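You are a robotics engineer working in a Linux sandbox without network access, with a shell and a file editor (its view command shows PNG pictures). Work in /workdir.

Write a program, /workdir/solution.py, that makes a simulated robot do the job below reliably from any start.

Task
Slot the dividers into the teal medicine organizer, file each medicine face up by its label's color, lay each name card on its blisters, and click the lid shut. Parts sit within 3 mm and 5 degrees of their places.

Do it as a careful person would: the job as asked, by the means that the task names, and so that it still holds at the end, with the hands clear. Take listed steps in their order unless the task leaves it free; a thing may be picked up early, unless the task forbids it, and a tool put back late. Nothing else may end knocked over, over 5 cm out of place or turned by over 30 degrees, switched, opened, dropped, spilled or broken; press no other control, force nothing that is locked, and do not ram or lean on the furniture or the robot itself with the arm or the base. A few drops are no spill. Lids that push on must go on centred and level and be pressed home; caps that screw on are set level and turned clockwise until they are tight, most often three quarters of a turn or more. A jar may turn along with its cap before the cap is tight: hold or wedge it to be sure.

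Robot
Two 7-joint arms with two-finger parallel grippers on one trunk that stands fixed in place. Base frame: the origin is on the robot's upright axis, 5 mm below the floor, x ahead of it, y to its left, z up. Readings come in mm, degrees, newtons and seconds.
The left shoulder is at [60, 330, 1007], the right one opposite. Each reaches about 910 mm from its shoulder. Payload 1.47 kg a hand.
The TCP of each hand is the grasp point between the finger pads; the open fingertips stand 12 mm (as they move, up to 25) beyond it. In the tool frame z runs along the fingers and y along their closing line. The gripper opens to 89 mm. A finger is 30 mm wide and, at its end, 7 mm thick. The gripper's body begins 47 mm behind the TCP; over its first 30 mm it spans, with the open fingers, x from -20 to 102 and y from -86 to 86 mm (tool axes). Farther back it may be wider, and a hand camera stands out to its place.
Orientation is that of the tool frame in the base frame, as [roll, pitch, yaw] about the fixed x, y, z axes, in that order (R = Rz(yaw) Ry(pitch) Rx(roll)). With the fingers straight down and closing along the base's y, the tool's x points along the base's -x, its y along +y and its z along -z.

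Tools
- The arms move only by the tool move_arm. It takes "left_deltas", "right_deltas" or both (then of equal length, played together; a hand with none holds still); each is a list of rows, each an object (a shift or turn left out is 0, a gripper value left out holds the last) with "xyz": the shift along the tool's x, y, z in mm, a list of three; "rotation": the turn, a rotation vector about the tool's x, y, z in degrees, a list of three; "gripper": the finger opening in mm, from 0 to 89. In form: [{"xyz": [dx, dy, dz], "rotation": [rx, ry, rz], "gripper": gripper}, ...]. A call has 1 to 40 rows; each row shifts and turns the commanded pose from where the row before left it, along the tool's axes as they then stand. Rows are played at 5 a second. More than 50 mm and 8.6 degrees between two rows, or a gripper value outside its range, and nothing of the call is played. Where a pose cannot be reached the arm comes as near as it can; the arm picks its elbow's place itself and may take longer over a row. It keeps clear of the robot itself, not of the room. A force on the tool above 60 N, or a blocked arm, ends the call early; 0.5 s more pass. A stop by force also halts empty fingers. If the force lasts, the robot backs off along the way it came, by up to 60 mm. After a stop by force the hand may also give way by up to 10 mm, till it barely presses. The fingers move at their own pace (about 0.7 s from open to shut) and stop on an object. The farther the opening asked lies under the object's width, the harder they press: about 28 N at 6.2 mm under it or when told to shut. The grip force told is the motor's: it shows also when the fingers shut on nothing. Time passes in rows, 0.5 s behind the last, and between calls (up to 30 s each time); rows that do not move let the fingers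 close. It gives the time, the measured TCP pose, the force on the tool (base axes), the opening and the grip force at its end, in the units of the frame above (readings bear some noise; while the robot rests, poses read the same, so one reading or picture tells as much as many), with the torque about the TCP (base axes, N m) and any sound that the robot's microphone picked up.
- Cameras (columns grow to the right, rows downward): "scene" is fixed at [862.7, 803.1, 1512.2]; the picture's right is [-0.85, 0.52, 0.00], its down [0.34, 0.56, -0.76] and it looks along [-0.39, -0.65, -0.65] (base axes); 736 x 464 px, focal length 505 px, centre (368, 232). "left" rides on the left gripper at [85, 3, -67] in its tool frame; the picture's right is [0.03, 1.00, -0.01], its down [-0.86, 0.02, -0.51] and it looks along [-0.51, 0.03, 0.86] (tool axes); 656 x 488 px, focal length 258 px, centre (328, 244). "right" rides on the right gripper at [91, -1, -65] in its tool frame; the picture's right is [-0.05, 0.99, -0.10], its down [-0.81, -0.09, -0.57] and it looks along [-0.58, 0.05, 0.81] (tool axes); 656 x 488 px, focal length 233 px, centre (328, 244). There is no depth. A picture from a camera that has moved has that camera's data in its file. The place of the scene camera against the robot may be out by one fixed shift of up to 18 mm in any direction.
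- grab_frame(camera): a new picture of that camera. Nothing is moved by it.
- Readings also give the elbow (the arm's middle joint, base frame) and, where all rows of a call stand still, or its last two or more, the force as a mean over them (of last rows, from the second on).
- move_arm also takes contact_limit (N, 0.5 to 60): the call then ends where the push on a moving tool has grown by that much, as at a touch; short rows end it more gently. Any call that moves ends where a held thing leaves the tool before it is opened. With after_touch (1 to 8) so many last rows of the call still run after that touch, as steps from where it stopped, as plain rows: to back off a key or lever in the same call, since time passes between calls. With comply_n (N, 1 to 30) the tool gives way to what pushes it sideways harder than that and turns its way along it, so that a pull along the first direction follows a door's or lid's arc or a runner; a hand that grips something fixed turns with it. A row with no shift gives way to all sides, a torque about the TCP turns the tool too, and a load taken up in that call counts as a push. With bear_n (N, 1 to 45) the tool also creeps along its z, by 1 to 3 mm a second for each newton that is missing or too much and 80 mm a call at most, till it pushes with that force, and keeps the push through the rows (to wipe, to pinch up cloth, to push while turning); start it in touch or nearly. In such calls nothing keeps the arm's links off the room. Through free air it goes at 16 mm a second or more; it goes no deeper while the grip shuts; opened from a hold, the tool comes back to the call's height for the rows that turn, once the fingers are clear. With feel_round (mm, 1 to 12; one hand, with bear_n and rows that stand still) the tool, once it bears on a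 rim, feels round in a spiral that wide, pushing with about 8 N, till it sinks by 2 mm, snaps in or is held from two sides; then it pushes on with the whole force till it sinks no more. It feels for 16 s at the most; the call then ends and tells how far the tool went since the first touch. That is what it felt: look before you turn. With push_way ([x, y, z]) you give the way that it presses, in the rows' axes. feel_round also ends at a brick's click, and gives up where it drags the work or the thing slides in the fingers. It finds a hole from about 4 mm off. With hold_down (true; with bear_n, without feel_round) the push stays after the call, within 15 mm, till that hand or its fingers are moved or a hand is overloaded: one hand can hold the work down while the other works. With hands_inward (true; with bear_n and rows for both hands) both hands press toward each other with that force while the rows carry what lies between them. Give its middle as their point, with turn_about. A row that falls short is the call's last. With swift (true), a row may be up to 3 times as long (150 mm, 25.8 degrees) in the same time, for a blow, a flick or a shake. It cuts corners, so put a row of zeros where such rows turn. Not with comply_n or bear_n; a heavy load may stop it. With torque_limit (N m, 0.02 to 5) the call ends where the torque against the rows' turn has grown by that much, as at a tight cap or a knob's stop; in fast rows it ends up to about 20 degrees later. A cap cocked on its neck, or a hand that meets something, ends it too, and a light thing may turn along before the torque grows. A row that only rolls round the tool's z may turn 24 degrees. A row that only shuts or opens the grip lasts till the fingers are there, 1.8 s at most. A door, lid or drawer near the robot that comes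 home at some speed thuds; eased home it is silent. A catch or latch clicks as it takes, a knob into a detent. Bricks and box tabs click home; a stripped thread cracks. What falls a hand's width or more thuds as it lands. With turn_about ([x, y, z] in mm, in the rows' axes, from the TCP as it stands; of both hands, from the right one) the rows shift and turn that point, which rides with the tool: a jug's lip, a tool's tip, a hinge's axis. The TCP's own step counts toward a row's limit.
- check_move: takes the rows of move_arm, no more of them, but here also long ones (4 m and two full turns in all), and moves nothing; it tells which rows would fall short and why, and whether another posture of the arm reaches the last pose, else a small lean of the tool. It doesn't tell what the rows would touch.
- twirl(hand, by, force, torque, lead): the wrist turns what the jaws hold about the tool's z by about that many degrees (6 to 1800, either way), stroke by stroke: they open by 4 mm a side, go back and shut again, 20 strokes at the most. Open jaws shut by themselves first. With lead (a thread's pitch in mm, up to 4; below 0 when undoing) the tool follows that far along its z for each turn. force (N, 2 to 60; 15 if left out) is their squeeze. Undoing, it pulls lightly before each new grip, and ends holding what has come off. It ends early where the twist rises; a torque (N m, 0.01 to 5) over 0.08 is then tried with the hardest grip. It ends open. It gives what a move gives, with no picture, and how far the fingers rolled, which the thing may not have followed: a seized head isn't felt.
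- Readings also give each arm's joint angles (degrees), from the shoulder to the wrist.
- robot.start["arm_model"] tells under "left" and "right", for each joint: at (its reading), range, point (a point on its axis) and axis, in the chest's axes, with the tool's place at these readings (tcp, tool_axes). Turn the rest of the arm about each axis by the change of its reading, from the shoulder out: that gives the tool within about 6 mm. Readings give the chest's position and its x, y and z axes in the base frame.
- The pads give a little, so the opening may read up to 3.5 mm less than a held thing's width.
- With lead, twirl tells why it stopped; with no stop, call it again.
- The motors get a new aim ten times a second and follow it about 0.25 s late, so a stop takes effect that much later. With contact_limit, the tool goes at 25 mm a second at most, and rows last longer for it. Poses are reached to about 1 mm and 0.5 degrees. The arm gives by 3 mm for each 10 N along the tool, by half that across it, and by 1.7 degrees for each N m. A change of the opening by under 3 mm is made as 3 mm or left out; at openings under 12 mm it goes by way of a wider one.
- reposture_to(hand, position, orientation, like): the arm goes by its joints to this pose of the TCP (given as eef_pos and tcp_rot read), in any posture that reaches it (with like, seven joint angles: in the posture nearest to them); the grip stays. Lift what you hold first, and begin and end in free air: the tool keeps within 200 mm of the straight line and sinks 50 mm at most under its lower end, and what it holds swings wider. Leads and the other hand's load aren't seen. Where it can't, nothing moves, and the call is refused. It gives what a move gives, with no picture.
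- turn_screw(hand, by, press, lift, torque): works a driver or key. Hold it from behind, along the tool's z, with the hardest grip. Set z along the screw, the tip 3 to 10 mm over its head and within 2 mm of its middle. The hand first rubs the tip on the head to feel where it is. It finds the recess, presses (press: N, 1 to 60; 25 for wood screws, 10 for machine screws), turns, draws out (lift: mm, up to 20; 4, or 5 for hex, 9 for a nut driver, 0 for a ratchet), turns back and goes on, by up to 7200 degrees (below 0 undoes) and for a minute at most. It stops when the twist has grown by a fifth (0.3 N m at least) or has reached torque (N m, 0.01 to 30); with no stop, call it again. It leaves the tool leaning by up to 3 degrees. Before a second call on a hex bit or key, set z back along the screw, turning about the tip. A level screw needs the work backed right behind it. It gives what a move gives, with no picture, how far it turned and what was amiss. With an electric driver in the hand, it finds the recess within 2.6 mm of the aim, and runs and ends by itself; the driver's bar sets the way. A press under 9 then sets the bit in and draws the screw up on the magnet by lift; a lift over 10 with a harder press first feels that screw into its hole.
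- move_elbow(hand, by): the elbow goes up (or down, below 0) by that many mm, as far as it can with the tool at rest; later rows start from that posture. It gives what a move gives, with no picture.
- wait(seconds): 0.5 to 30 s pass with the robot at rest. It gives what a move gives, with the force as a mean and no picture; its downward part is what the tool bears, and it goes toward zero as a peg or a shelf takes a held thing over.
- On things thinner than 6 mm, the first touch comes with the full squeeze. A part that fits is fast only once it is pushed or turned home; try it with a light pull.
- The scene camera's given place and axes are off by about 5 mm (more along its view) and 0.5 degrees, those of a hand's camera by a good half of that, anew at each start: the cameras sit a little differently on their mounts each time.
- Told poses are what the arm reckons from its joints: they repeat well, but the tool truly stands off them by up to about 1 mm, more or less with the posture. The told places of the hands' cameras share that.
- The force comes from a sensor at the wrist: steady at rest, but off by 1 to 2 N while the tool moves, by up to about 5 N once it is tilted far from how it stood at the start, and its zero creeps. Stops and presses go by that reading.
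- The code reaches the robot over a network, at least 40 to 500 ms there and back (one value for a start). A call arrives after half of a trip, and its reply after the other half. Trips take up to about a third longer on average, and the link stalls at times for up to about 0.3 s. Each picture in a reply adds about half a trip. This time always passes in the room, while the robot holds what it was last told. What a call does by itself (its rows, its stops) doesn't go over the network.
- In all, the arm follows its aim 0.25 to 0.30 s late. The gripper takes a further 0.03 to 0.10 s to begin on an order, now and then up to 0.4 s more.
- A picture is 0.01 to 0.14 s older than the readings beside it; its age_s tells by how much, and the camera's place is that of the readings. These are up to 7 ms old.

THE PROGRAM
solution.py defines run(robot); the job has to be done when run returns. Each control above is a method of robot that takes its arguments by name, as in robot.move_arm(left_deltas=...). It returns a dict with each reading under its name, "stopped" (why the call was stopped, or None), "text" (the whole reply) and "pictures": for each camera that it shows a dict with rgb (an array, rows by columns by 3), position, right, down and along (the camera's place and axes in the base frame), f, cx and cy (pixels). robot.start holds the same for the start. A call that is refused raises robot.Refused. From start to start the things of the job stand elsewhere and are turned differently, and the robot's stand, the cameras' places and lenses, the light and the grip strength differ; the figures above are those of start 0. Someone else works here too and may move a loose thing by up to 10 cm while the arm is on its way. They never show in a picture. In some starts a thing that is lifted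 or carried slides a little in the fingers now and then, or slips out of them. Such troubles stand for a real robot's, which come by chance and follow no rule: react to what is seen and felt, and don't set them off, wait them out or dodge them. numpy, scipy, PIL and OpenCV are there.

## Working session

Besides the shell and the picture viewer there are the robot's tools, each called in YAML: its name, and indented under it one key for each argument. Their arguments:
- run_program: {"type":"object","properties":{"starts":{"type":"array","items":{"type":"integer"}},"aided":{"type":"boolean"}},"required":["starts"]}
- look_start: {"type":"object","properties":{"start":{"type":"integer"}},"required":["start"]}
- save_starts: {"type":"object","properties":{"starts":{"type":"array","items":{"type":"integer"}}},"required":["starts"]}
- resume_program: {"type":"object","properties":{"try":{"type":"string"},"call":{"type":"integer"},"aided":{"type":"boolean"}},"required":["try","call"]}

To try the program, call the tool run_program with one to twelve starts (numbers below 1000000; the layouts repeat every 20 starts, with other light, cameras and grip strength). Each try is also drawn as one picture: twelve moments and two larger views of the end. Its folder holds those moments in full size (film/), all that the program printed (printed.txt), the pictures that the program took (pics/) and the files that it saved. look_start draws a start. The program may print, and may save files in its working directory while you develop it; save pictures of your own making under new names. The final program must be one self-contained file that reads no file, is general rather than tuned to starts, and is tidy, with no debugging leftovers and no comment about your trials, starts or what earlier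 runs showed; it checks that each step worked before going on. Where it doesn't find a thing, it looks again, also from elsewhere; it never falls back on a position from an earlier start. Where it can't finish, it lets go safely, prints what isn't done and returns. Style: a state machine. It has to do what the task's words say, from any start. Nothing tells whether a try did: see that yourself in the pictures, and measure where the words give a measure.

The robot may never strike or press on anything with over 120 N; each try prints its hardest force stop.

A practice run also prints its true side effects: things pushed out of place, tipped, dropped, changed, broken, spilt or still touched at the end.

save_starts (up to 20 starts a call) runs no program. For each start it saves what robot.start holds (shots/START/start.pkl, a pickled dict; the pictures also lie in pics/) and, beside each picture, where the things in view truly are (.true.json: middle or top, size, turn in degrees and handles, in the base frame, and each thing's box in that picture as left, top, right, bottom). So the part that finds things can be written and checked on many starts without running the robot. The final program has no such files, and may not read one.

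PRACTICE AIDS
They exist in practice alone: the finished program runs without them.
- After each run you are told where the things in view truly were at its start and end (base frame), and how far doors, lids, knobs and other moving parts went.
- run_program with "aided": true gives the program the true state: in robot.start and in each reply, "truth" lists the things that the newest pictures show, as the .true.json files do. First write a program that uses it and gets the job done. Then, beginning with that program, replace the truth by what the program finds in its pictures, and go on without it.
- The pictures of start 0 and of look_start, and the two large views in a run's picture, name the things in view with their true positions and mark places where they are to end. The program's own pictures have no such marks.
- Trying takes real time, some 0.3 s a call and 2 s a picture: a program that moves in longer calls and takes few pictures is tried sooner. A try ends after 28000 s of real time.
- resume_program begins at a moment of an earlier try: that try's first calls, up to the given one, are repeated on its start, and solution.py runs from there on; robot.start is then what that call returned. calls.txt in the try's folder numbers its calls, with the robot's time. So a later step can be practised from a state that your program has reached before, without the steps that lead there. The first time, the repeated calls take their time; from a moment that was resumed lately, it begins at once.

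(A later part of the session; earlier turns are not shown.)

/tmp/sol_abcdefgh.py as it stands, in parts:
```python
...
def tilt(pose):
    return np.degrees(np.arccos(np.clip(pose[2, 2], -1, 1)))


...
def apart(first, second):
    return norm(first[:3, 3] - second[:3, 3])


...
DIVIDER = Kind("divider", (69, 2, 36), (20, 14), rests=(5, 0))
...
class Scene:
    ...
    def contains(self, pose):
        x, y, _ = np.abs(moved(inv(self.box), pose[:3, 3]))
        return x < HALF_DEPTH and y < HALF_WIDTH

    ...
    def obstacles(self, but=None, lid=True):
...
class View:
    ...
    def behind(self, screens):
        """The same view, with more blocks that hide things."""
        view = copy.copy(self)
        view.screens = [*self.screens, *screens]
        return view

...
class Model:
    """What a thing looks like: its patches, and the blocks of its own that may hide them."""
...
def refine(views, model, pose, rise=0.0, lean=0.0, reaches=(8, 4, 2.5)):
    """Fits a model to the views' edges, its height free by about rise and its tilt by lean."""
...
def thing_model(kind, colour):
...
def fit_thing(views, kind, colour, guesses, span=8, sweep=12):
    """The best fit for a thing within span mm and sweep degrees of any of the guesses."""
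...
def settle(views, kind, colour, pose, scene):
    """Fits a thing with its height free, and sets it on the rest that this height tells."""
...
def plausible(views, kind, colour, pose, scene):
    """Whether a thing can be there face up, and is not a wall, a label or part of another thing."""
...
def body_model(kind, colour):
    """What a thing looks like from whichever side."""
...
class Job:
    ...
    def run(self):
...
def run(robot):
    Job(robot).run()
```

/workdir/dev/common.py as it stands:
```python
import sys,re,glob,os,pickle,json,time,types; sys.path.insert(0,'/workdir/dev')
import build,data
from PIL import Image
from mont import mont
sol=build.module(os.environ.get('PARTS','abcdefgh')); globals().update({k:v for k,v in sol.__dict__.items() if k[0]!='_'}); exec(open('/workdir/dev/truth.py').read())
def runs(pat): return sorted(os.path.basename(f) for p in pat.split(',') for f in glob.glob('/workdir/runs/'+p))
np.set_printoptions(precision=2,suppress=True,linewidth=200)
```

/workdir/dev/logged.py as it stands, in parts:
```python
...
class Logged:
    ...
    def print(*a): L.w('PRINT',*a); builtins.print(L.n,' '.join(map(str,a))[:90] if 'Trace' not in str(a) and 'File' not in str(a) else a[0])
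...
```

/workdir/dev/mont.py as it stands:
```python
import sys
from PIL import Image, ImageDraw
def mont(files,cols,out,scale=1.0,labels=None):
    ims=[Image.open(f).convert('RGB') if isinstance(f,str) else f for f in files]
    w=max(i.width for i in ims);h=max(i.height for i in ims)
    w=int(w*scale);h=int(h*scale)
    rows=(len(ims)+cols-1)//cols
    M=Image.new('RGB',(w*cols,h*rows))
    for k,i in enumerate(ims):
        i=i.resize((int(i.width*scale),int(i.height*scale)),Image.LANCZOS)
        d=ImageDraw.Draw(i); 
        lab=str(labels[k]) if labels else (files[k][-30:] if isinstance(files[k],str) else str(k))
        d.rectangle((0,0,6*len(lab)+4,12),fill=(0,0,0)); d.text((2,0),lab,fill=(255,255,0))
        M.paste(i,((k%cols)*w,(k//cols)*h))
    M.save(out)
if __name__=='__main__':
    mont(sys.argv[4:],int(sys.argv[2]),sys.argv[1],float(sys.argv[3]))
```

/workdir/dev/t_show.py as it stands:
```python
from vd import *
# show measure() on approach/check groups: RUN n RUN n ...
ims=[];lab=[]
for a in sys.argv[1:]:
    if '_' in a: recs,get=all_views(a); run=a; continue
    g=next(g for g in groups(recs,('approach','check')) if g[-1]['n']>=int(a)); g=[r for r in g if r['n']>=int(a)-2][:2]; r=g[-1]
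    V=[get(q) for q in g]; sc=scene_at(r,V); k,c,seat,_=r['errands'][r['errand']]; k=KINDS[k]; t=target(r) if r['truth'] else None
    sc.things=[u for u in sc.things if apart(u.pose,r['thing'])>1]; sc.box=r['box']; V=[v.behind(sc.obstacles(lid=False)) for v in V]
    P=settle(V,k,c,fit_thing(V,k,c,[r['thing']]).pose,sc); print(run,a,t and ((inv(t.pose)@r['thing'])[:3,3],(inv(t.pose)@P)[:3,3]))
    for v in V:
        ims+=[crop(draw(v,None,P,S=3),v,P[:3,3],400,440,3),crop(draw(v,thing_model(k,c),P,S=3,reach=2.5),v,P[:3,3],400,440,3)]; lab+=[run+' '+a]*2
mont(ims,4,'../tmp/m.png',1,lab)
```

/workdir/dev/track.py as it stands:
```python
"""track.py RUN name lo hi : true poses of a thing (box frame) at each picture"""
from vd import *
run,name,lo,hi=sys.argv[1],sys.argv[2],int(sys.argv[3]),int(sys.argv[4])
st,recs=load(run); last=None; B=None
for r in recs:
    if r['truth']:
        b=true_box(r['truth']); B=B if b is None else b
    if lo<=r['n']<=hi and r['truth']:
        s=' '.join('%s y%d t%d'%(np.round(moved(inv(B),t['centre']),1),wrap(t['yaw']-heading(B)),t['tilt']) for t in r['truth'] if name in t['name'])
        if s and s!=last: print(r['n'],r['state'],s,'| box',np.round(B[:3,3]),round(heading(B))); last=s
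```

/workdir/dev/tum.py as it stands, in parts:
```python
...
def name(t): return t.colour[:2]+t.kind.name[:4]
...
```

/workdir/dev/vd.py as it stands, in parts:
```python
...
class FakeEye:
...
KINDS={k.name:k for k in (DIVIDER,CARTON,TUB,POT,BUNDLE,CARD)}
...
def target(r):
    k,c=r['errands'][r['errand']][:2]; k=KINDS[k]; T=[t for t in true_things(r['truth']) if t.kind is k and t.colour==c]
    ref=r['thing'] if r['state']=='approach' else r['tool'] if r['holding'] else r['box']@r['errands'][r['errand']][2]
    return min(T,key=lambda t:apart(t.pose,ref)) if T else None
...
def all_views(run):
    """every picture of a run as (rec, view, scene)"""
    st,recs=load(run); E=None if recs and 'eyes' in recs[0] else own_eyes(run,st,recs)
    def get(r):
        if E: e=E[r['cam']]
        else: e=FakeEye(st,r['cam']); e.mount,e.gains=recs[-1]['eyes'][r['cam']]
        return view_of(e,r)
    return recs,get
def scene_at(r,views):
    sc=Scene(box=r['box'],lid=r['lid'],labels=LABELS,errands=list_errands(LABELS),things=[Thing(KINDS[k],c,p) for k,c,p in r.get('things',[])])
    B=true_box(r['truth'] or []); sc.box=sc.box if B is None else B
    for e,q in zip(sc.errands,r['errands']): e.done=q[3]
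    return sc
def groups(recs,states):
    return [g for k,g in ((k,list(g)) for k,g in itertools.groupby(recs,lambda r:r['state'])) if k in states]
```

View /workdir/tmp/m.png

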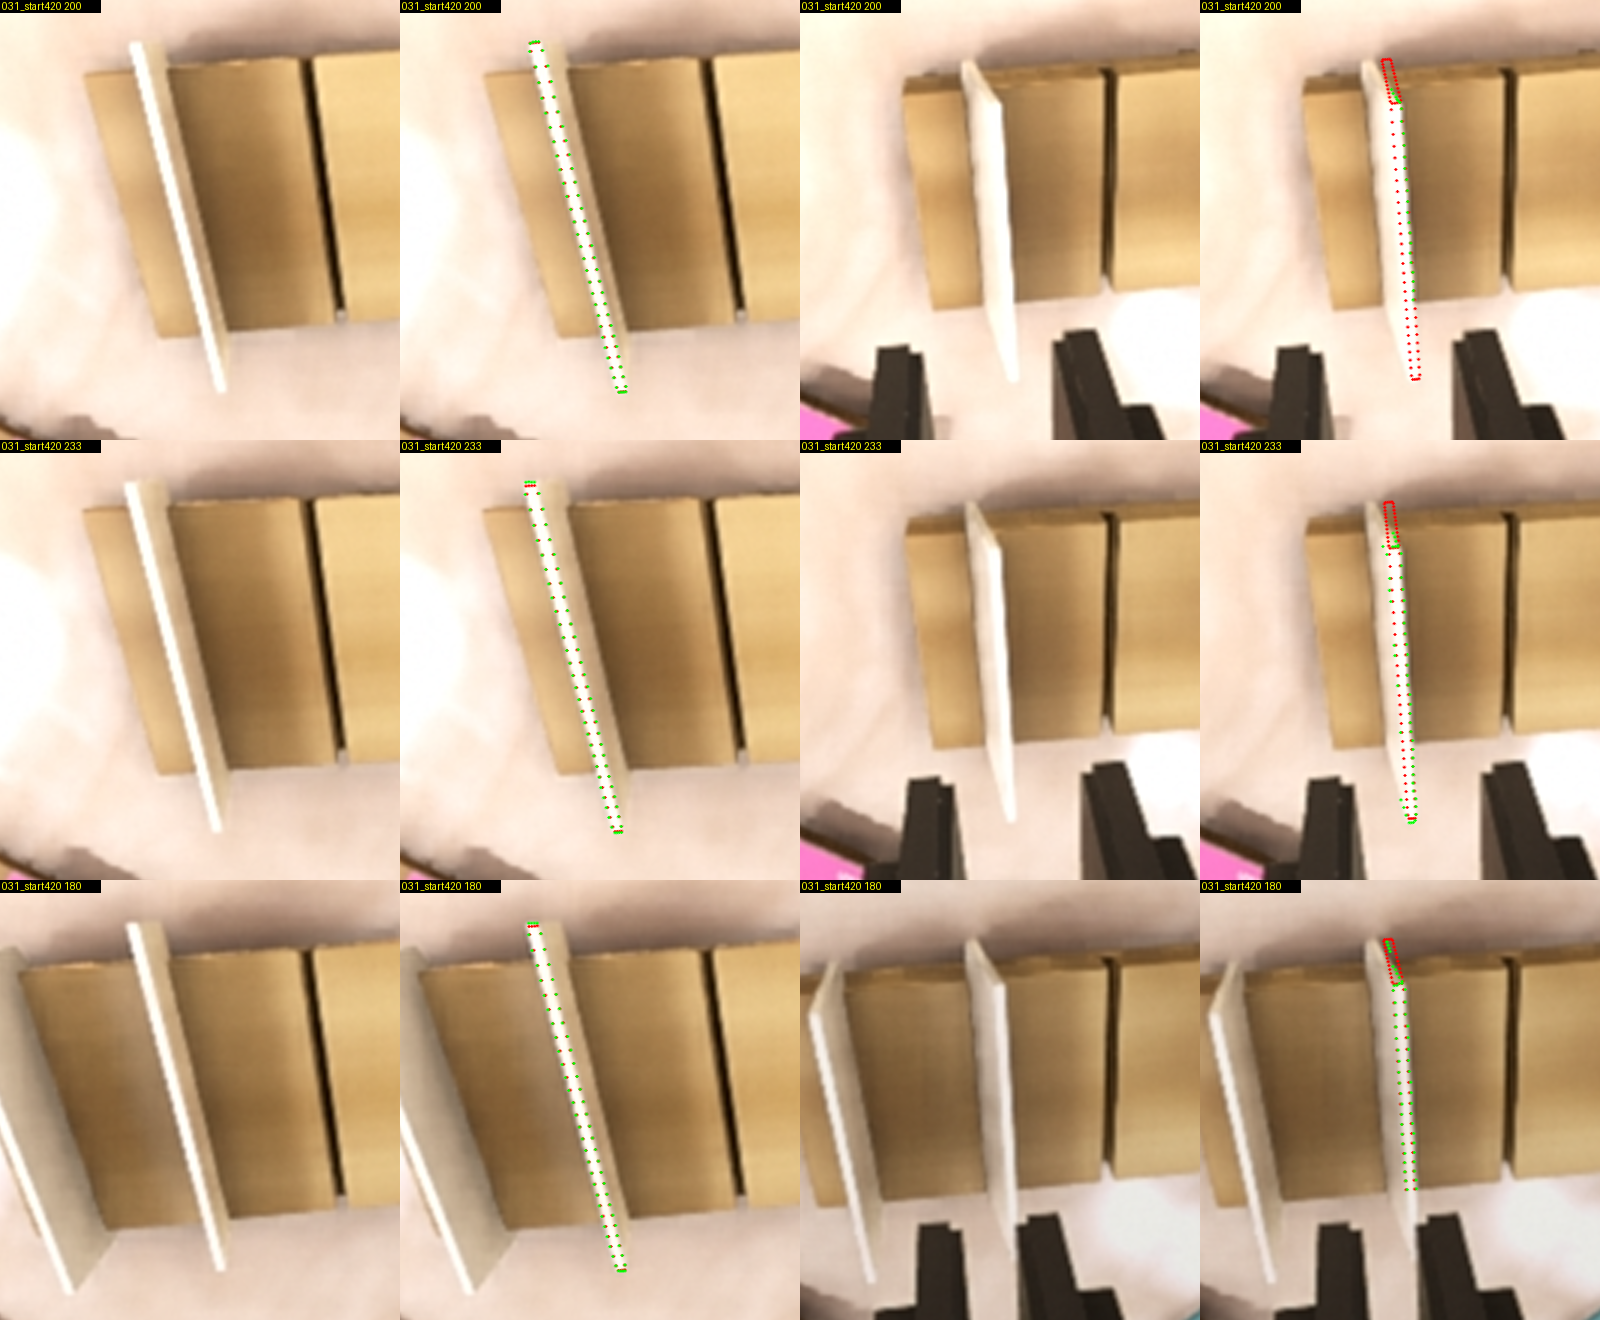

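```bash
cd /workdir/dev; cat > p11.py <<'EOF'
import os; os.environ['OMP_NUM_THREADS']='1'
from vd import *
from multiprocessing import Pool
cv2.setNumThreads(1)
def one(run):
    out=[]; recs,get=all_views(run)
    for g in groups(recs,('approach','check')):
        r=g[-1]; k,c,seat,_=r['errands'][r['errand']]; k=KINDS[k]
        if len(g)<3 or tilt(r['thing'])>15: continue
        V=[get(q) for q in g]; sc=scene_at(r,V); sc.things=[u for u in sc.things if apart(u.pose,r['thing'])>1]; sc.box=r['box']; V=[v.behind(sc.obstacles(lid=False)) for v in V]
        P=settle(V,k,c,fit_thing(V,k,c,[r['thing']]).pose,sc); t=target(r) if r['truth'] else None
        f=lambda m,**o:' '.join('%2d'%(99*(x:=refine([v],m,P,reaches=(4,2.5),**o)).share*(apart(x.pose,P)<4)) for v in V)
        nx=[q for q in recs if q['n']>r['n']]
        out.append('%s %d %s %s %s d%s %s pl%d | %s'%(run[1:3]+run[9:],r['n'],r['state'][:3],c[:2]+k.name[:3],nx[0]['state'][:4] if nx else '',t and '%.0f'%apart(t.pose,P),'in' if sc.contains(P) else '',plausible(V,k,c,P,sc),f(thing_model(k,c)))+(' | %s | %s'%(f(body_model(k,c)),f(body_model(k,c),lean=20)) if k is DIVIDER else ''))
    return out
print('\n'.join(sum(Pool(2).map(one,runs(sys.argv[1]),1),[])))
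EOF
python3 p11.py '027_*,028_*,030_*,031_*'
```

```text
27415 138 app whdiv carr d2  pl1 | 97 75 99 79 | 78  0 85  0 |  0  0  0  0
27415 161 app whdiv carr d1  pl1 | 77 74 99 94 | 99  0 90  0 | 99  0 87  0
27422 237 app whdiv sear d2  pl1 | 80 92 91 85 | 93  0 88  0 | 92  0 88  0
27429 52 app whdiv carr d2  pl1 | 92 58 72 | 87  0 92 |  0  0 97
27429 111 app yepot sear d63  pl1 | 56  1  0
28442 73 app whdiv carr d1  pl1 | 89 95 95 97 | 92  0 90  0 | 93  0 90  0
28442 93 app whdiv sear d120  pl1 |  7  0  0 |  0  0  0 |  0  0  0
30606 229 app pinam sear dNone in pl0 | 25 84 66 66 82
30606 333 app pinam carr dNone  pl1 | 14 66 99
30608 35 app whdiv carr dNone  pl1 | 99 59 77 | 85  0 99 |  0  0 99
31420 202 app whdiv sear d8  pl1 | 77 33 50 | 58  0  0 |  0  0  0
31420 235 app whdiv sear d8  pl1 | 77 59 45 | 53  0  0 | 57  0  0
31420 268 app whdiv sear d9  pl1 | 75 60 47 | 52  0  0 | 44  0  0
31420 310 app whdiv sear d2  pl1 | 77 53 99 25 60 99 49 46 | 70  0 78  0  0 78  0  0 |  0  0 85  0  0  0  0  0
31420 343 app whdiv sear d8  pl1 | 80 40 43 | 50  0  0 | 74  0  0
31420 401 app whdiv sear d11  pl1 | 69 37 42 | 46  0  0 | 45  0  0
31420 434 app whdiv sear d8  pl1 | 78 61  0 | 52  0  0 | 62  0  0
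31420 491 app whdiv sear d9  pl1 | 68 47 45 | 47  0  0 | 49  0  0
31420 524 app whdiv sear d8  pl1 | 78 55 42 | 53  0  0 | 53  0  0
31420 581 app whdiv sear d11  pl1 | 74 64 34 | 50  0  0 | 44  0  0
31423 438 app blbli sear d711  pl1 | 31 25 36
31423 527 app blbli sear d721  pl0 | 34 42 26
31425 351 che grbli sear d12 in pl1 |  0  0 19
31425 581 app pinam sear d7  pl1 | 48 32 46 50
31425 700 app pinam sear d8  pl1 | 41 45 55
31426 260 app pibli sear d76  pl1 |  0  0  0
```

```bash
cd /workdir/dev; ./F 031_start425 575 586; ./L 031_start425 610 705 | grep -v "n1[0-9] \|pic \|89.0\|BOX" | cut -c1-140 | head -70
```

```text
FIT name card 0.34 2 off 430.4 12.7 E [-2.2 0.9 -11.7] -1.6
-- approach pink name card cost 29 lean 10
576 r n14 301.0 -540.1 1080.1 | -179.8 0.0 -161.1 | F -0.3 0.2 -0.6 | g o 55.5 0.0
577 reposture_to {'hand': 'right', 'position': [300.0, -540.1, 1081.2308572658656], 'orientation' No
578 l n24 626.4 9.6 938.3 | 180 10.0 -157.2 | F 0.7 0.0 0.1 | g 56.0 o 55.5 0.1
580 l n3 647.2 -35.7 913.2 | 179.9 9.8 -156.6 | F 0.8 -0.3 -0.2 | g 56.0 o 55.5 0.1
FIT name card 0.50 2 off 217.4 21.5 E [5.5 1.7 4.3] 4.7
582 l n12 659.8 -28.6 861.4 | 179.8 10.3 -150.6 | F 0.7 -0.1 -0.2 | g o 55.5 0.1 cont=4
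583 l n3 660.1 -29.5 853.3 | -180 9.8 -150.1 | F 0.5 -0.2 -0.2 | g o 55.5 0.1 cont=3
584 l n3 660.5 -29.4 853.4 | -180 9.8 -150.1 | F 0.7 -0.3 0.0 | g 41.5 37.5 o 38.4 2.2 STOP
585 l n4 657.5 -31.8 874.1 | 179.9 9.7 -150.1 | F 0.7 -0.3 -0.2 | g o 38.0 2.0 STOP
PRINT grasp: the pink name card slipped out of the fingers
-- let_go
586 l n13 648.3 -37.2 934.5 | 180 9.7 -150.1 | F 0.7 -0.3 -0.2 | g o 38.0 1.5 cont=12
-- search
-- approach blue name card cost 38 lean 37
615 1300.1 r n3 636.9 -193.4 900.4 | -178.8 -36.8 89.4 | F -0.4 -0.2 -0.8 | g 48.0 o 47.9 0.0
FIT name card 0.89 125 off 433.1 26.8 E [-1.2 -0.7 -0.6] -0.6
-- grasp
618 1305.3 r n3 636.7 -157.0 853.8 | -179.7 -37.0 89.4 | F -0.3 0.1 -0.2 | g o 47.9 0.0 cont=3 STOP row 3 (right hand): force; the commanded
619 1306.7 r n3 636.6 -157.0 854.0 | -179.7 -37.0 89.4 | F -0.4 0.1 -0.2 | g 41.5 37.5 o 38.0 2.1
620 1308.0 r n4 635.2 -194.5 904.0 | -179.9 -36.9 89.3 | F -0.1 0.0 -0.5 | g o 38.0 1.8
-- carry
-- place
623 1312.5 r n2 460.6 249.1 918.0 | 179.8 -9.7 98.0 | F 0.0 0.0 -0.4 | g o 38.0 2.0
626 1317.1 r n2 461.5 249.8 869.4 | 179.8 -10.4 98.0 | F 0.1 0.2 -0.3 | g 41.0 o 40.7 0.1
627 1318.8 r n5 461.1 250.8 931.2 | 179.8 -10.5 98.0 | F -0.3 0.2 -0.7 | g o 40.7 0.1
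-- check
629 1320.1 r n3 418.3 199.1 956.4 | -180 -10.2 98.0 | F -0.1 0.1 -0.3 | g o 40.7 0.0
CHK name card 0.61 2 off 1.5 0.3 E [-0.8 -0.7 -0.8] 0.4
-- approach pink name card cost 39 lean 5
631 1326.3 r n22 301.2 -541.1 1079.2 | -179.9 0.1 1.0 | F -0.3 0.2 -0.4 | g o 40.7 0.1
633 1333.5 l n25 615.9 13.8 936.8 | 178.6 4.7 -151.5 | F 0.5 0.0 0.1 | g 48.0 o 48.3 0.1
635 1334.9 l n3 641.6 -30.8 912.3 | 178.9 4.8 -151.4 | F 0.6 -0.1 0.5 | g 48.0 o 48.3 0.0
FIT name card 0.99 139 off 207.2 28.1 E [0.4 0 -0.1] 0.3
-- grasp
638 1339.0 l n2 649.2 -26.1 851.3 | 179.8 6.9 -145.2 | F 0.5 -0.2 0.2 | g o 48.3 0.0 cont=3
639 1340.4 l n3 649.5 -26.1 852.4 | 179.8 6.9 -145.2 | F 0.2 0.3 3.2 | g 41.5 37.5 o 38.0 1.4
640 1341.7 l n4 643.0 -30.8 913.0 | 179.9 6.9 -145.2 | F 0.6 -0.2 -0.1 | g o 38.0 0.8
-- carry
-- place
643 1345.6 l n2 484.7 85.9 913.4 | 179.9 35.3 -81.8 | F 0.5 -0.8 0.4 | g o 38.0 0.5
646 1350.7 l n7 485.8 83.6 925.0 | 179.9 34.5 -81.8 | F 0.4 -0.7 0.1 | g o 38.0 0.1
-- carry
647 1351.7 l n2 484.6 85.8 925.3 | -179.6 34.9 -81.6 | F 0.3 -0.9 0.0 | g o 38.0 0.0
-- place
649 1352.8 l n2 485.1 85.0 913.0 | -180 35.2 -81.8 | F 0.5 -0.8 0.2 | g o 38.0 0.5
652 1357.8 l n7 485.2 84.7 925.0 | -180 35.1 -81.9 | F 0.4 -0.6 0.3 | g o 38.0 0.8
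-- carry
653 1358.8 l n2 485.2 85.0 924.6 | 179.9 35.2 -81.8 | F 0.3 -0.7 0.0 | g o 38.0 0.7
-- place
655 1359.9 l n2 484.8 85.1 913.2 | 179.5 34.8 -82.1 | F 0.2 -0.6 0.4 | g o 38.0 1.3
658 1365.0 l n7 485.6 85.1 925.6 | -179.6 34.8 -81.6 | F 0.3 -0.7 -0.2 | g o 38.0 0.9
-- carry
659 1366.0 l n2 485.5 84.4 924.5 | 180 35.1 -81.3 | F 0.2 -0.5 0.2 | g o 38.0 1.3
-- place
661 1367.1 l n2 484.5 85.0 912.4 | 180 35.2 -81.8 | F 0.2 -0.6 0.0 | g o 38.0 0.4
664 1372.0 l n7 485.0 85.2 925.4 | 180 35.1 -81.9 | F 0.5 -0.8 -0.1 | g o 38.0 1.1
PRINT place: the organizer does not stay put
-- let_go
667 1378.9 l n2 648.9 -26.2 852.4 | 179.9 7.0 -144.9 | F 0.6 -0.2 0.0 | g 41.0 o 40.7 0.1
-- search
681 1399.6 l n9 301.5 540.9 1082.6 | -179.9 0.2 11.5 | F 0.4 0.0 0.1 | g o 88.9 0.2
-- approach pink name card cost 27 lean 5
695 1457.3 l n29 617.2 12.6 940.3 | -179.9 5.2 -143.4 | F 0.7 -0.4 0.1 | g 56.0 o 55.5 0.1
697 1458.6 l n3 648.3 -25.9 914.8 | 179.8 4.7 -142.9 | F 0.5 -0.1 -0.3 | g 56.0 o 55.5 0.1
FIT name card None
699 1460.2 l n3 648.4 -25.5 965.6 | -179.6 4.9 -143.3 | F 0.7 0.0 -0.3 | g 56.0 o 55.5 0.1
FIT name card 0.46 3 off 208.6 29.9 E [7.7 1. 2.3] 3.0
701 1461.6 l n3 648.4 -24.7 914.4 | 179.7 5.2 -142.9 | F 0.4 -0.3 0.1 | g o 55.5 0.0
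-- grasp
703 1465.6 l n2 655.7 -21.5 857.6 | 179.9 4.8 -142.0 | F 0.0 0.1 0.7 | g o 55.9 0.8 cont=3 STOP row 2 (left hand): force; the commanded pose
704 1466.7 l n2 655.7 -21.2 857.6 | 180 4.9 -142.0 | F 0.5 -0.1 0.4 | g o 55.5 0.4 cont=3 STOP row 2 (left hand): force; the commanded pose 
PRINT grasp: the hand met something on its way to the pink name card
-- let_go
-- search
```

```bash
cd /workdir/dev; python3 data.py 3 0.8 031_start425 579 581 645 696 698 700; ./F 031_start425 730 830 | grep -v "n1[0-9] \|n[5-9] \|89.0\|BOX" | head -50
```

```text
-- approach pink name card cost 29 lean 0
732 r n21 640.7 -90.2 940.8 | -179.8 0.1 31.9 | F -0.6 0.6 -0.8 | g 56.0 o 55.9 0.0
734 r n3 651.5 -23.5 913.6 | 179.9 0.2 31.6 | F -0.7 0.4 -0.5 | g 56.0 o 55.9 0.0
FIT name card 0.67 2 off 207.4 23.0 E [-0.2 0 1.4] -3.8
737 r n2 651.0 -25.0 858.2 | -179.8 -0.2 31.1 | F -0.5 0.2 0.1 | g o 55.9 0.1 cont=3 STOP
738 r n3 651.2 -25.1 858.2 | -179.8 -0.2 31.2 | F -0.2 0.0 -0.1 | g o 55.9 0.0 cont=3 STOP
PRINT grasp: the hand met something on its way to the pink name card
-- let_go
-- search
-- approach pink name card cost 31 lean 5
767 l n3 638.3 -32.1 914.7 | 179.9 5.0 -142.6 | F 0.7 -0.2 0.0 | g 56.0 o 55.5 0.0
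FIT name card 0.46 2 off 207.7 28.6 E [8.5 0.5 2.5] 1.9
770 l n3 649.5 -25.3 857.0 | 179.9 5.0 -143.1 | F 0.4 -0.2 0.8 | g o 55.9 0.1 cont=3 STOP
PRINT grasp: the hand met something on its way to the pink name card
-- let_go
-- search
-- approach pink name card cost 32 lean 20
799 r n3 631.9 -37.3 909.7 | 179.9 -19.9 36.7 | F -0.6 0.7 -0.3 | g 56.0 o 55.9 0.1
FIT name card 0.59 2 off 206.2 30.0 E [-0.1 0.3 2.1] 3.1
802 r n3 645.4 -27.8 852.5 | 179.8 -19.9 38.3 | F -0.8 0.2 0.1 | g o 55.9 0.4 cont=3
803 r n3 647.7 -30.6 854.5 | -179.7 -19.8 38.2 | F 0.3 -0.1 2.5 | g 41.5 37.5 o 38.4 0.5 STOP
804 r n3 646.0 -28.2 854.2 | -179.5 -19.7 38.1 | F -1.7 0.8 2.2 | g 41.2 37.2 o 38.0 1.8
805 r n4 630.0 -41.5 911.5 | -179.6 -19.8 38.2 | F -0.7 0.5 -0.7 | g o 38.0 1.6
808 r n2 483.8 89.3 915.1 | -179.8 -20.0 97.7 | F -0.7 0.5 -0.9 | g o 38.0 1.4
811 r n2 483.5 89.3 866.5 | 179.9 -20.4 98.3 | F -0.8 0.5 -0.3 | g 41.0 o 40.7 0.2
814 r n3 440.5 37.7 953.1 | 179.8 -20.4 98.3 | F -0.4 0.7 -0.8 | g o 40.7 0.1
CHK name card 0.77 2 off 9.2 0.5 E [0.7 0.2 -0.5] -0.3
PRINT check: the pink name card is off its place
-- approach pink name card cost 51 lean 0
819 l n3 480.9 105.0 925.8 | -179.9 -0.1 97.5 | F 0.5 0.1 0.4 | g 41.5 o 41.0 0.1
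FIT name card 0.71 2 off 9.8 0.4 E [0.1 0.3 -0.1] -0.3
822 l n3 480.9 103.9 879.6 | 180 -0.1 97.9 | F 0.3 0.1 0.7 | g o 41.0 0.4 cont=4 STOP
PRINT grasp: the hand met something on its way to the pink name card
-- let_go
-- search
825 reposture_to {'hand': 'left', 'position': [300.0, 539.9, 1080.9838249728878], 'orientation': Non
```

View /workdir/tmp/m.png

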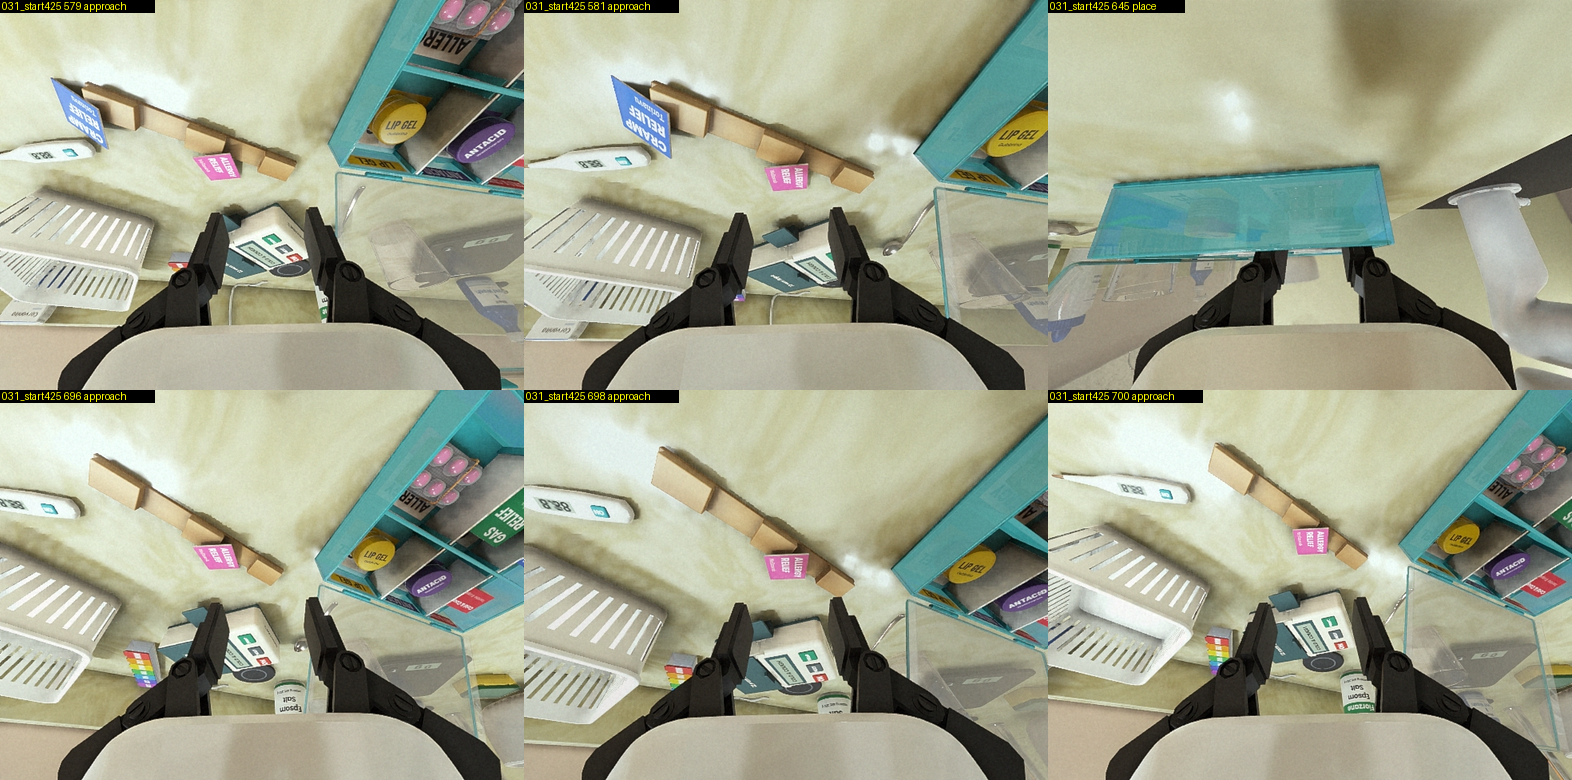

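```bash
cd /workdir/dev; python3 track.py 031_start425 'allergy relief card' 0 600 | cut -c1-100; python3 track.py 031_start425 'cramp relief card' 0 600 | cut -c1-100;  python3 track.py 031_start425 'green blister bundle' 0 600 | cut -c1-60; ./F 031_start425 545 576 | grep -v "89.0\|BOX"
```

```text
3 survey [  91.3 -238.1   16. ] y-103 t0 | box [507. 175. 821.] 8
59 place [  85.3 -238.4   16. ] y-104 t0 | box [509. 174. 821.] 9
78 place [  89.3 -237.8   16. ] y-103 t0 | box [509. 175. 821.] 8
131 place [  90.3 -237.9   16. ] y-103 t0 | box [508. 175. 821.] 8
433 search [ 120.4 -225.    11. ] y17 t22 | box [508. 175. 821.] 8
588 search [ 109.2 -218.4   13. ] y21 t30 | box [508. 175. 821.] 8
3 survey [  73.6 -313.4   16. ] y-103 t0 | box [507. 175. 821.] 8
59 place [  66.3 -313.3   16. ] y-104 t0 | box [509. 174. 821.] 9
78 place [  71.6 -313.1   16. ] y-103 t0 | box [509. 175. 821.] 8
131 place [  72.6 -313.2   16. ] y-103 t0 | box [508. 175. 821.] 8
433 search [  81.9 -340.8   13. ] y-101 t27 | box [508. 175. 821.] 8
544 carry [  81.9 -340.8   13. ] y-101 t28 | box [508. 175. 821.] 8
588 search [  81.6 -342.8   12. ] y-98 t26 | box [508. 175. 821.] 8
3 survey [-96.4 244.7  11. ] y-153 t0 | box [507. 175. 821.]
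59 place [-93.9 247.7  11. ] y-154 t0 | box [509. 174. 821.]
78 place [-98.4 245.   11. ] y-153 t0 | box [509. 175. 821.]
131 place [-97.4 244.9  11. ] y-153 t0 | box [508. 175. 821.
253 search [-16.5  65.9  20. ] y-93 t90 | box [508. 175. 821
286 search [-36.4  74.7  20. ] y-94 t90 | box [508. 175. 821
341 carry [-36.8   0.1  76. ] y90 t180 | box [508. 175. 821.
344 place [-36.8   0.1  15. ] y90 t180 | box [508. 175. 821.
396 search [  43.2 -170.7   11. ] y-68 t180 | box [508. 175.
433 search [ 123.7 -316.4   11. ] y-97 t0 | box [508. 175. 8
544 carry [-37.3  -2.9  79. ] y-90 t0 | box [508. 175. 821.]
547 place [-38.   -0.8  15. ] y-90 t0 | box [508. 175. 821.]
545 r n2 470.8 178.7 905.3 | -179.8 0.1 98.3 | F -0.1 0.1 -0.5 | g o 31.9 1.9
546 r n11 469.9 179.3 856.4 | -179.8 0.1 98.3 | F 0.1 0.4 1.8 | g o 31.9 1.7 cont=4
548 r n2 469.8 179.3 855.2 | -179.8 0.1 97.8 | F -0.3 0.1 -0.3 | g 35.0 o 35.0 0.0
549 r n5 469.9 179.9 917.7 | 179.9 -0.2 97.9 | F -0.2 0.3 -0.5 | g o 35.0 0.0
551 r n3 427.2 127.6 942.3 | 179.9 -0.2 97.8 | F -0.5 -0.1 -0.4 | g o 35.0 0.0
CHK blister bundle 0.85 2 off 1.7 0.7 E [0.3 -0.1 -0.9] -0.7
-- approach green name card cost 24 lean 10
553 r n28 586.9 20.6 939.4 | 179.9 9.9 -95.2 | F -0.4 0.1 -0.5 | g 56.0 o 55.5 0.0
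555 r n3 637.9 14.9 914.1 | 179.9 9.9 -95.1 | F -0.3 0.2 -0.6 | g 56.0 o 55.5 0.1
FIT name card 0.70 2 off 217.8 13.3 E [-0.5 0.3 -2.] -0.2
557 r n12 638.4 25.1 860.5 | 179.9 9.9 -95.6 | F -0.2 0.2 -0.8 | g o 55.5 0.1 cont=4
558 r n3 637.8 26.1 852.4 | -179.8 10.4 -95.0 | F -0.7 -0.1 -0.9 | g o 55.5 0.1 cont=3
559 r n3 637.7 26.6 852.6 | -179.4 10.1 -94.9 | F 0.0 0.2 -0.4 | g 41.5 37.5 o 38.0 0.1
560 r n3 637.7 26.5 852.5 | -179.4 10.1 -94.9 | F 0.0 0.2 -0.6 | g 41.2 37.2 o 37.6 2.4
561 r n4 637.0 15.5 913.4 | -179.8 10.1 -95.1 | F -0.4 0.7 -0.2 | g o 37.6 2.5
562 r n8 472.0 167.3 924.4 | 180 10.1 -82.2 | F -0.2 0.4 -0.5 | g o 37.6 1.7
564 r n1 473.8 165.5 915.5 | 180 10.1 -81.7 | F -0.1 0.3 0.1 | g o 37.6 2.7
565 r n12 472.9 166.4 864.5 | -179.7 9.7 -81.7 | F -0.4 0.1 -0.4 | g o 37.6 1.5 cont=4
567 r n2 472.8 166.2 864.3 | -179.7 9.7 -81.7 | F -0.3 0.2 -0.7 | g 41.0 o 40.7 0.0
568 r n5 473.0 166.7 926.7 | -179.6 9.7 -81.7 | F -0.6 0.1 -0.2 | g o 40.7 0.1
570 r n3 417.1 204.1 951.5 | -179.7 9.6 -81.7 | F -0.3 0.1 -0.5 | g o 40.7 0.1
CHK name card 0.89 2 off 1.4 0.2 E [0.2 -0.5 0.2] 0
-- approach blue name card cost 24 lean 10
572 r n10 597.2 -106.4 937.5 | 179.8 10.0 -106.9 | F -0.2 0.3 -0.5 | g 56.0 o 55.5 0.1
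574 r n3 631.7 -162.9 913.5 | 179.8 10.0 -106.9 | F -0.3 -0.3 -0.6 | g 56.0 o 55.5 0.1
FIT name card 0.34 2 off 430.4 12.7 E [-2.2 0.9 -11.7] -1.6
-- approach pink name card cost 29 lean 10
576 r n14 301.0 -540.1 1080.1 | -179.8 0.0 -161.1 | F -0.3 0.2 -0.6 | g o 55.5 0.0
```

```bash
cd /workdir/dev; ./L 031_start425 313 342 | cut -c1-150 | grep -v "pic "; ./L 031_start425 383 392| cut -c1-170;  ./L 031_start425 422 431| cut -c1-170
```

```text
314 681.3 l n3 460.7 244.4 929.2 | 179.9 -0.1 -85.2 | F 0.1 -0.2 -0.1 | g 31.2 o 30.8 0.0
BOX 0.97 743 moved 0.8 E [0.5 0.1 0.2] 0.3
FIT blister bundle 0.60 191 off 74.0 90.0 E [0.9 -1.1 0.2] -1.5
-- grasp
316 684.4 l n11 460.9 243.2 875.6 | -180 -0.1 -87.3 | F 0.2 -0.2 0.0 | g o 30.8 0.1 cont=4
317 685.4 l n2 460.8 243.3 867.9 | -179.8 0.3 -87.8 | F 0.4 -0.3 -0.1 | g o 30.8 0.0 cont=3
318 686.8 l n3 460.7 243.3 868.0 | -179.8 0.3 -87.8 | F 0.2 -0.3 -0.3 | g 24.6 20.6 o 20.9 0.2
319 688.0 l n3 460.8 243.3 868.0 | -179.8 0.3 -87.8 | F 0.4 -0.4 -0.1 | g 24.4 20.4 o 21.3 2.5
320 689.6 l n4 460.8 242.9 930.2 | -179.8 0.3 -87.8 | F 0.1 -0.2 -0.3 | g o 21.3 2.3
-- hand_over
321 693.1 l n15 498.7 22.1 989.6 | 135.0 0.2 0.4 | F 0.2 0.9 -0.2 | g o 21.3 2.7
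322 699.1 r n27 499.9 -54.0 1028.4 | 179.6 45.1 -89.9 | F -0.7 0.0 -0.8 | g 64.0 o 63.8 0.0
323 702.1 r n12 498.7 -15.7 989.5 | -179.8 44.8 -89.4 | F -0.8 0.7 -0.7 | g o 63.8 0.1 cont=4
324 703.1 r n2 499.7 -10.6 984.3 | 179.6 45.0 -89.8 | F -1.2 0.1 -0.7 | g o 63.8 0.0 cont=3
325 704.5 r n3 499.1 -10.5 984.4 | 179.5 45.1 -89.8 | F -3.8 0.0 0.0 | g 51.5 47.5 o 47.9 2.9
326 705.6 l n2 498.8 21.8 989.2 | 135.1 0.0 0.0 | F 0.2 0.8 0.0 | g 31.2 o 30.8 0.0
327 707.4 l n6 498.9 65.4 1033.5 | 135.1 0.0 0.0 | F 0.1 0.5 -0.3 | g o 30.8 0.0
328 711.4 l n17 298.6 539.7 1080.0 | -179.8 0.2 72.5 | F 0.3 -0.5 0.0 | g o 30.8 0.1
-- hand_over
329 714.6 r n13 450.1 319.8 970.6 | 90.3 25.0 180 | F -0.7 0.5 -1.4 | g o 47.9 2.2
330 718.0 l n14 450.0 421.4 969.7 | 89.0 65.0 -1.1 | F 0.3 1.5 -0.2 | g 48.0 o 47.5 0.0
331 720.7 l n11 449.7 367.1 970.7 | 89.3 65.0 -0.8 | F 0.2 1.3 -0.1 | g o 47.5 0.0 cont=4
332 721.7 l n2 450.3 359.8 970.7 | 89.2 65.0 -1.0 | F 0.0 1.3 -0.1 | g o 47.5 0.1 cont=3
333 723.1 l n3 450.5 360.0 970.9 | 89.2 65.0 -0.9 | F 1.0 1.4 0.1 | g 35.5 31.4 o 31.9 1.1
334 724.2 l n3 450.8 360.3 970.5 | 89.3 64.9 -0.7 | F 1.9 2.1 -0.6 | g 35.2 31.2 o 31.9 0.7
335 725.4 l n3 450.8 360.3 970.5 | 89.2 64.9 -0.8 | F 0.9 2.0 0.5 | g 35.0 31.1 o 31.9 2.1
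336 726.6 r n2 450.3 319.4 970.3 | 90.1 24.6 179.9 | F -0.7 0.6 -1.2 | g 64.0 o 63.5 0.1
337 728.4 r n6 450.4 258.5 970.7 | 90.1 24.6 179.8 | F -0.6 0.3 -1.3 | g o 63.5 0.2
338 733.0 r n20 301.1 -541.0 1079.3 | 179.8 0.7 -160.9 | F -0.3 0.3 -0.8 | g o 63.5 0.1
339 reposture_to {'hand': 'right', 'position': [300.0, -540.1, 1081.2097425619318], 'orientation' None
-- carry
340 740.2 l n15 472.2 169.3 918.2 | -180 0.0 98.3 | F 0.1 -0.4 -0.1 | g o 31.9 2.0
BOX 0.99 378 moved 1.1 E [-0.2 -0.7 0.2] 0.3
-- place
342 741.3 l n2 471.9 170.0 906.3 | -179.9 0.1 98.2 | F 0.1 -0.5 0.0 | g o 31.9 1.8
383 842.7 l n20 429.3 117.6 948.7 | 179.9 0.0 99.6 | F 0.3 0.1 -0.2 | g 38.0 o 37.6 0.2
384 pic left
385 844.0 l n3 472.1 170.4 924.8 | -179.9 -0.1 99.7 | F 0.1 -0.5 -0.1 | g 38.0 o 37.6 0.1
386 pic left
BOX 0.97 757 moved 0.8 E [0 -0.8 0.4] 0.3
FIT blister bundle 0.99 210 off 0.9 180 E [-0.4 0.5 0.4] 1.9
-- grasp
387 847.4 l n12 470.9 169.4 870.7 | -179.9 -0.1 99.7 | F 0.3 -0.2 0.2 | g o 37.6 0.0 cont=4
388 848.5 l n3 471.7 169.6 862.5 | 180 -0.1 100.2 | F 0.2 -0.2 -0.1 | g o 37.6 0.0 cont=3
389 849.7 l n3 471.7 169.6 862.8 | 180 -0.1 100.2 | F 0.3 -0.3 -0.1 | g 35.5 31.4 o 32.7 27.5
390 851.1 l n4 471.7 169.7 924.9 | 180 -0.1 100.1 | F 0.3 -0.3 -0.3 | g o 32.7 26.7
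-- hand_over
391 854.9 l n18 497.3 33.1 970.8 | -92.1 2.2 -179.9 | F 0.3 1.4 -0.2 | g o 31.5 0.1 STOP row 17 (left hand): the held thing left the tool;
TEXT heard: thud
PRINT hand_over: the green blister bundle slipped out of the fingers
-- let_go
392 858.1 l n13 497.4 95.6 972.4 | -92.2 2.3 -179.9 | F 0.2 1.3 -0.2 | g o 31.5 0.1 cont=12
-- search
422 942.9 l n24 588.6 78.7 940.7 | -179.8 -0.1 -148.8 | F 0.1 -0.1 -0.4 | g 58.0 o 58.1 0.0
423 pic left
424 944.3 l n3 574.6 12.8 913.2 | -179.9 0.3 -149.1 | F 0.6 -0.2 -0.2 | g 58.0 o 58.1 0.1
425 pic left
FIT blister bundle 0.92 196 off 188.8 180 E [0. 0.2 0.4] 1.5
-- grasp
426 947.5 l n12 575.1 12.4 858.3 | 179.9 -0.4 -148.6 | F 0.3 -0.2 -0.3 | g o 58.1 0.0 cont=4
427 948.5 l n2 575.3 12.4 851.5 | 179.8 0.1 -148.6 | F 0.2 -0.1 -0.3 | g o 58.1 0.2 cont=3
428 949.9 l n3 574.9 12.7 851.4 | -179.8 0.3 -148.5 | F 0.5 -0.1 -0.2 | g 51.5 47.5 o 48.6 27.2
429 951.2 l n4 574.4 12.1 914.2 | -179.8 0.3 -148.5 | F 0.6 -0.2 -0.6 | g o 48.6 27.0
-- hand_over
430 956.7 l n40 535.5 16.9 958.7 | 135.6 15.8 15.7 | F 0.3 1.1 -0.3 | g o 46.7 0.1 STOP row 25 (left hand): the held thing left the tool;
PRINT hand_over: the green blister bundle slipped out of the fingers
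-- let_go
431 959.8 l n13 535.1 61.9 1001.5 | 135.6 15.8 15.8 | F 0.1 0.9 -0.3 | g o 46.7 0.0 cont=12
-- search
```

```bash
cd /workdir/runs; python3 - <<'EOF'
import glob,re,collections
C=collections.Counter(); N=collections.Counter(); out=[]; n=0
for f in sorted(glob.glob('0*/log.txt')):
    if f[:3] not in('008','009','012','016','017','018','024','027','028','029','030','031'): continue
    n+=1; st='';th='';o=[];k=0
    for ln in open(f):
        if ln.startswith('-- '):
            st=ln.split()[1]
            if st=='approach': th=' '.join(ln.split()[3:5]).replace(' cost','')[:4]; cost=int(ln.split('cost ')[1].split()[0]) if 'cost' in ln else 0
            if st=='grasp': N[th]+=1; k+=1
        if 'left the tool' in ln and 'injected' not in ln and 'STOP' in ln: C[th]+=1; o.append('%s#%d:%s/c%d'%(th,k,st[:4],cost))
    if o: out.append(f[1:3]+f[9:12]+' '+' '.join(o))
print(n,C,N); print(' | '.join(out))
EOF
```

```text
84 Counter({'divi': 38, 'blis': 4, 'name': 3, 'tub': 2, 'pot': 1}) Counter({'divi': 425, 'blis': 232, 'name': 174, 'pot': 79, 'tub': 77, 'cart': 73})
08103 divi#1:carr/c7 divi#2:gras/c7 | 09114 divi#4:carr/c5 | 09118 divi#4:gras/c4 divi#5:carr/c4 | 12103 divi#1:carr/c8 | 12118 divi#4:hand/c30 | 18306 divi#2:hand/c46 | 18307 divi#3:hand/c54 | 18308 divi#17:hand/c451 divi#19:gras/c92 divi#22:gras/c102 divi#24:gras/c95 divi#25:gras/c92 divi#26:gras/c92 | 18309 divi#2:hand/c45 divi#5:let_/c35 divi#21:gras/c114 | 18310 divi#5:gras/c45 divi#6:hand/c45 divi#7:hand/c56 | 24308 divi#2:hand/c45 | 24313 divi#2:hand/c61 divi#5:hand/c60 | 27422 divi#2:gras/c6 divi#5:gras/c5 divi#7:gras/c5 | 27427 divi#1:carr/c10 | 28432 divi#1:carr/c17 pot#6:carr/c6 | 28444 tub#8:carr/c8 | 30605 divi#3:gras/c7 | 30607 blis#9:gras/c6 | 30609 divi#1:carr/c6 | 30611 divi#1:carr/c6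 divi#2:hand/c45 divi#5:carr/c6 | 31420 divi#2:gras/c17 divi#3:gras/c24 | 31421 divi#3:gras/c7 | 31424 blis#8:gras/c32 | 31425 divi#4:gras/c6 blis#11:hand/c52 blis#12:hand/c32 name#19:gras/c29 name#19:gras/c29 name#25:gras/c32 | 31426 tub#10:plac/c10
```

```bash
cd /workdir/dev
cat > p12.py <<'EOF'
import os; os.environ['OMP_NUM_THREADS']='1'
from vd import *
from multiprocessing import Pool
cv2.setNumThreads(1)
def one(run):
    out=[]; recs,get=all_views(run)
    for g in groups(recs,('approach',)):
        g=[r for r in g if r['errand']==g[0]['errand']][:2]; r=g[-1]; k,c,seat,_=r['errands'][r['errand']]; k=KINDS[k]
        if len(g)<2 or tilt(r['thing'])>15 or not k.thin or not r['truth']: continue
        V=[get(q) for q in g]; sc=scene_at(r,V); sc.things=[u for u in sc.things if apart(u.pose,r['thing'])>1]; sc.box=r['box']; V=[v.behind(sc.obstacles(lid=False)) for v in V]
        P=settle(V,k,c,fit_thing(V,k,c,[r['thing']]).pose,sc); t=target(r); m=thing_model(k,c)
        if not t or apart(t.pose,P)>20: continue
        a=refine(V,m,P,reaches=(2.5,))
        if k is DIVIDER: m=Model(m.patches+body_model(k,c).patches); a=refine(V,m,P,reaches=(2.5,))
        b=refine(V,m,P,rise=15,lean=30,reaches=(8,6,4,2.5))
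        out.append((k.name,t.tilt,run[1:3]+run[9:],r['n'],a.share,b.share,tilt(b.pose),apart(t.pose,P),apart(t.pose,b.pose)))
    return out
R=sum(Pool(2).map(one,runs(sys.argv[1]),1),[])
for r in sorted(R):
    if r[1]>3 or (r[6]>4 and r[5]>r[4]+.05): print('%s t%d %s %d  %.2f -> %.2f t%.0f d %.1f -> %.1f'%r)
EOF
python3 p12.py '027_*,028_*,031_*'
```

```text
divider t4 27422 213  0.84 -> 0.85 t3 d 2.2 -> 2.1
divider t5 27429 50  0.78 -> 0.81 t6 d 1.7 -> 0.5
divider t7 27415 113  0.86 -> 0.97 t7 d 2.3 -> 0.5
divider t7 27415 133  0.80 -> 0.94 t7 d 2.1 -> 0.4
divider t7 31420 182  0.82 -> 0.92 t7 d 1.3 -> 2.0
divider t7 31420 200  0.63 -> 0.65 t8 d 2.1 -> 1.0
divider t7 31420 233  0.74 -> 0.80 t9 d 1.7 -> 1.7
divider t7 31420 266  0.74 -> 0.84 t8 d 2.4 -> 1.0
divider t7 31420 298  0.58 -> 0.64 t4 d 9.2 -> 6.3
divider t7 31420 341  0.66 -> 0.68 t8 d 2.2 -> 2.3
divider t7 31420 399  0.59 -> 0.63 t8 d 4.0 -> 1.6
divider t7 31420 432  0.73 -> 0.82 t9 d 2.0 -> 1.4
divider t7 31420 489  0.55 -> 0.57 t2 d 8.0 -> 5.7
divider t7 31420 522  0.77 -> 0.81 t8 d 1.9 -> 1.6
divider t7 31420 579  0.75 -> 0.81 t8 d 2.3 -> 0.9
name card t27 31425 768  0.46 -> 1.00 t27 d 8.9 -> 1.8
name card t27 31425 800  0.56 -> 1.00 t27 d 2.1 -> 1.3
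name card t28 31425 575  0.43 -> 0.74 t27 d 11.9 -> 1.1
name card t28 31425 698  0.47 -> 0.99 t28 d 8.5 -> 0.4
name card t28 31425 735  0.57 -> 0.96 t28 d 1.4 -> 0.7
```

```bash
cd /workdir/dev; python3 t_show.py 031_start420 298 489; ./F 031_start420 294 311
```

```text
031_start420 298 (array([ 0.26, -2.2 ,  0.72]), array([-9.03, -1.64,  0.72]))
031_start420 489 (array([-0.53, -2.38, -3.67]), array([-7.68, -1.77,  1.33]))
294 r n18 298.1 -540.6 1085.0 | -179.7 -0.3 18.5 | F 0.6 0.7 0.1 | g o 88.8 0.0
295 l n24 573.1 9.7 958.3 | 179.7 0.0 -142.9 | F -0.3 -0.2 -0.1 | g 20.0 o 19.6 0.1
297 l n3 565.3 -57.0 933.4 | -179.7 0.1 -143.7 | F -0.2 -0.1 -0.3 | g 20.0 o 19.6 0.0
FIT divider 0.62 2 off 229.4 45.2 E [-9. -1.6 0.7] -0.2
-- approach white divider cost 9 lean 0
299 l n3 579.7 15.0 959.4 | -179.7 0.0 -143.2 | F -0.2 -0.2 -0.2 | g 20.0 o 19.6 0.0
301 l n3 573.0 -52.5 933.1 | 179.6 0.0 -143.2 | F -0.1 -0.2 -0.2 | g 20.0 o 19.6 0.1
FIT divider None
303 l n3 573.1 -52.1 984.1 | -179.8 0.1 -143.1 | F -0.2 -0.1 -0.3 | g 20.0 o 19.6 0.0
FIT divider 0.61 3 off 232.4 45.0 E [0.1 -1.8 0.7] -0.3
-- approach white divider cost 9 lean 0
305 l n3 572.7 10.1 959.5 | 179.9 -0.2 -143.1 | F 0.0 -0.2 -0.7 | g 20.0 o 19.6 0.0
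307 l n3 565.0 -58.1 933.1 | 179.9 0.2 -143.5 | F -0.2 -0.2 -0.3 | g 20.0 o 19.6 0.1
FIT divider None
309 l n3 566.3 -57.3 984.4 | -180 -0.1 -143.5 | F -0.1 -0.1 -0.4 | g 20.0 o 19.6 0.1
FIT divider None
PRINT approach: the white divider is not where it was
-- search
311 l n8 549.9 228.2 975.0 | -179.7 -0.1 -111.4 | F 0.0 -0.2 -0.5 | g 89.0 o 88.5 0.0
```

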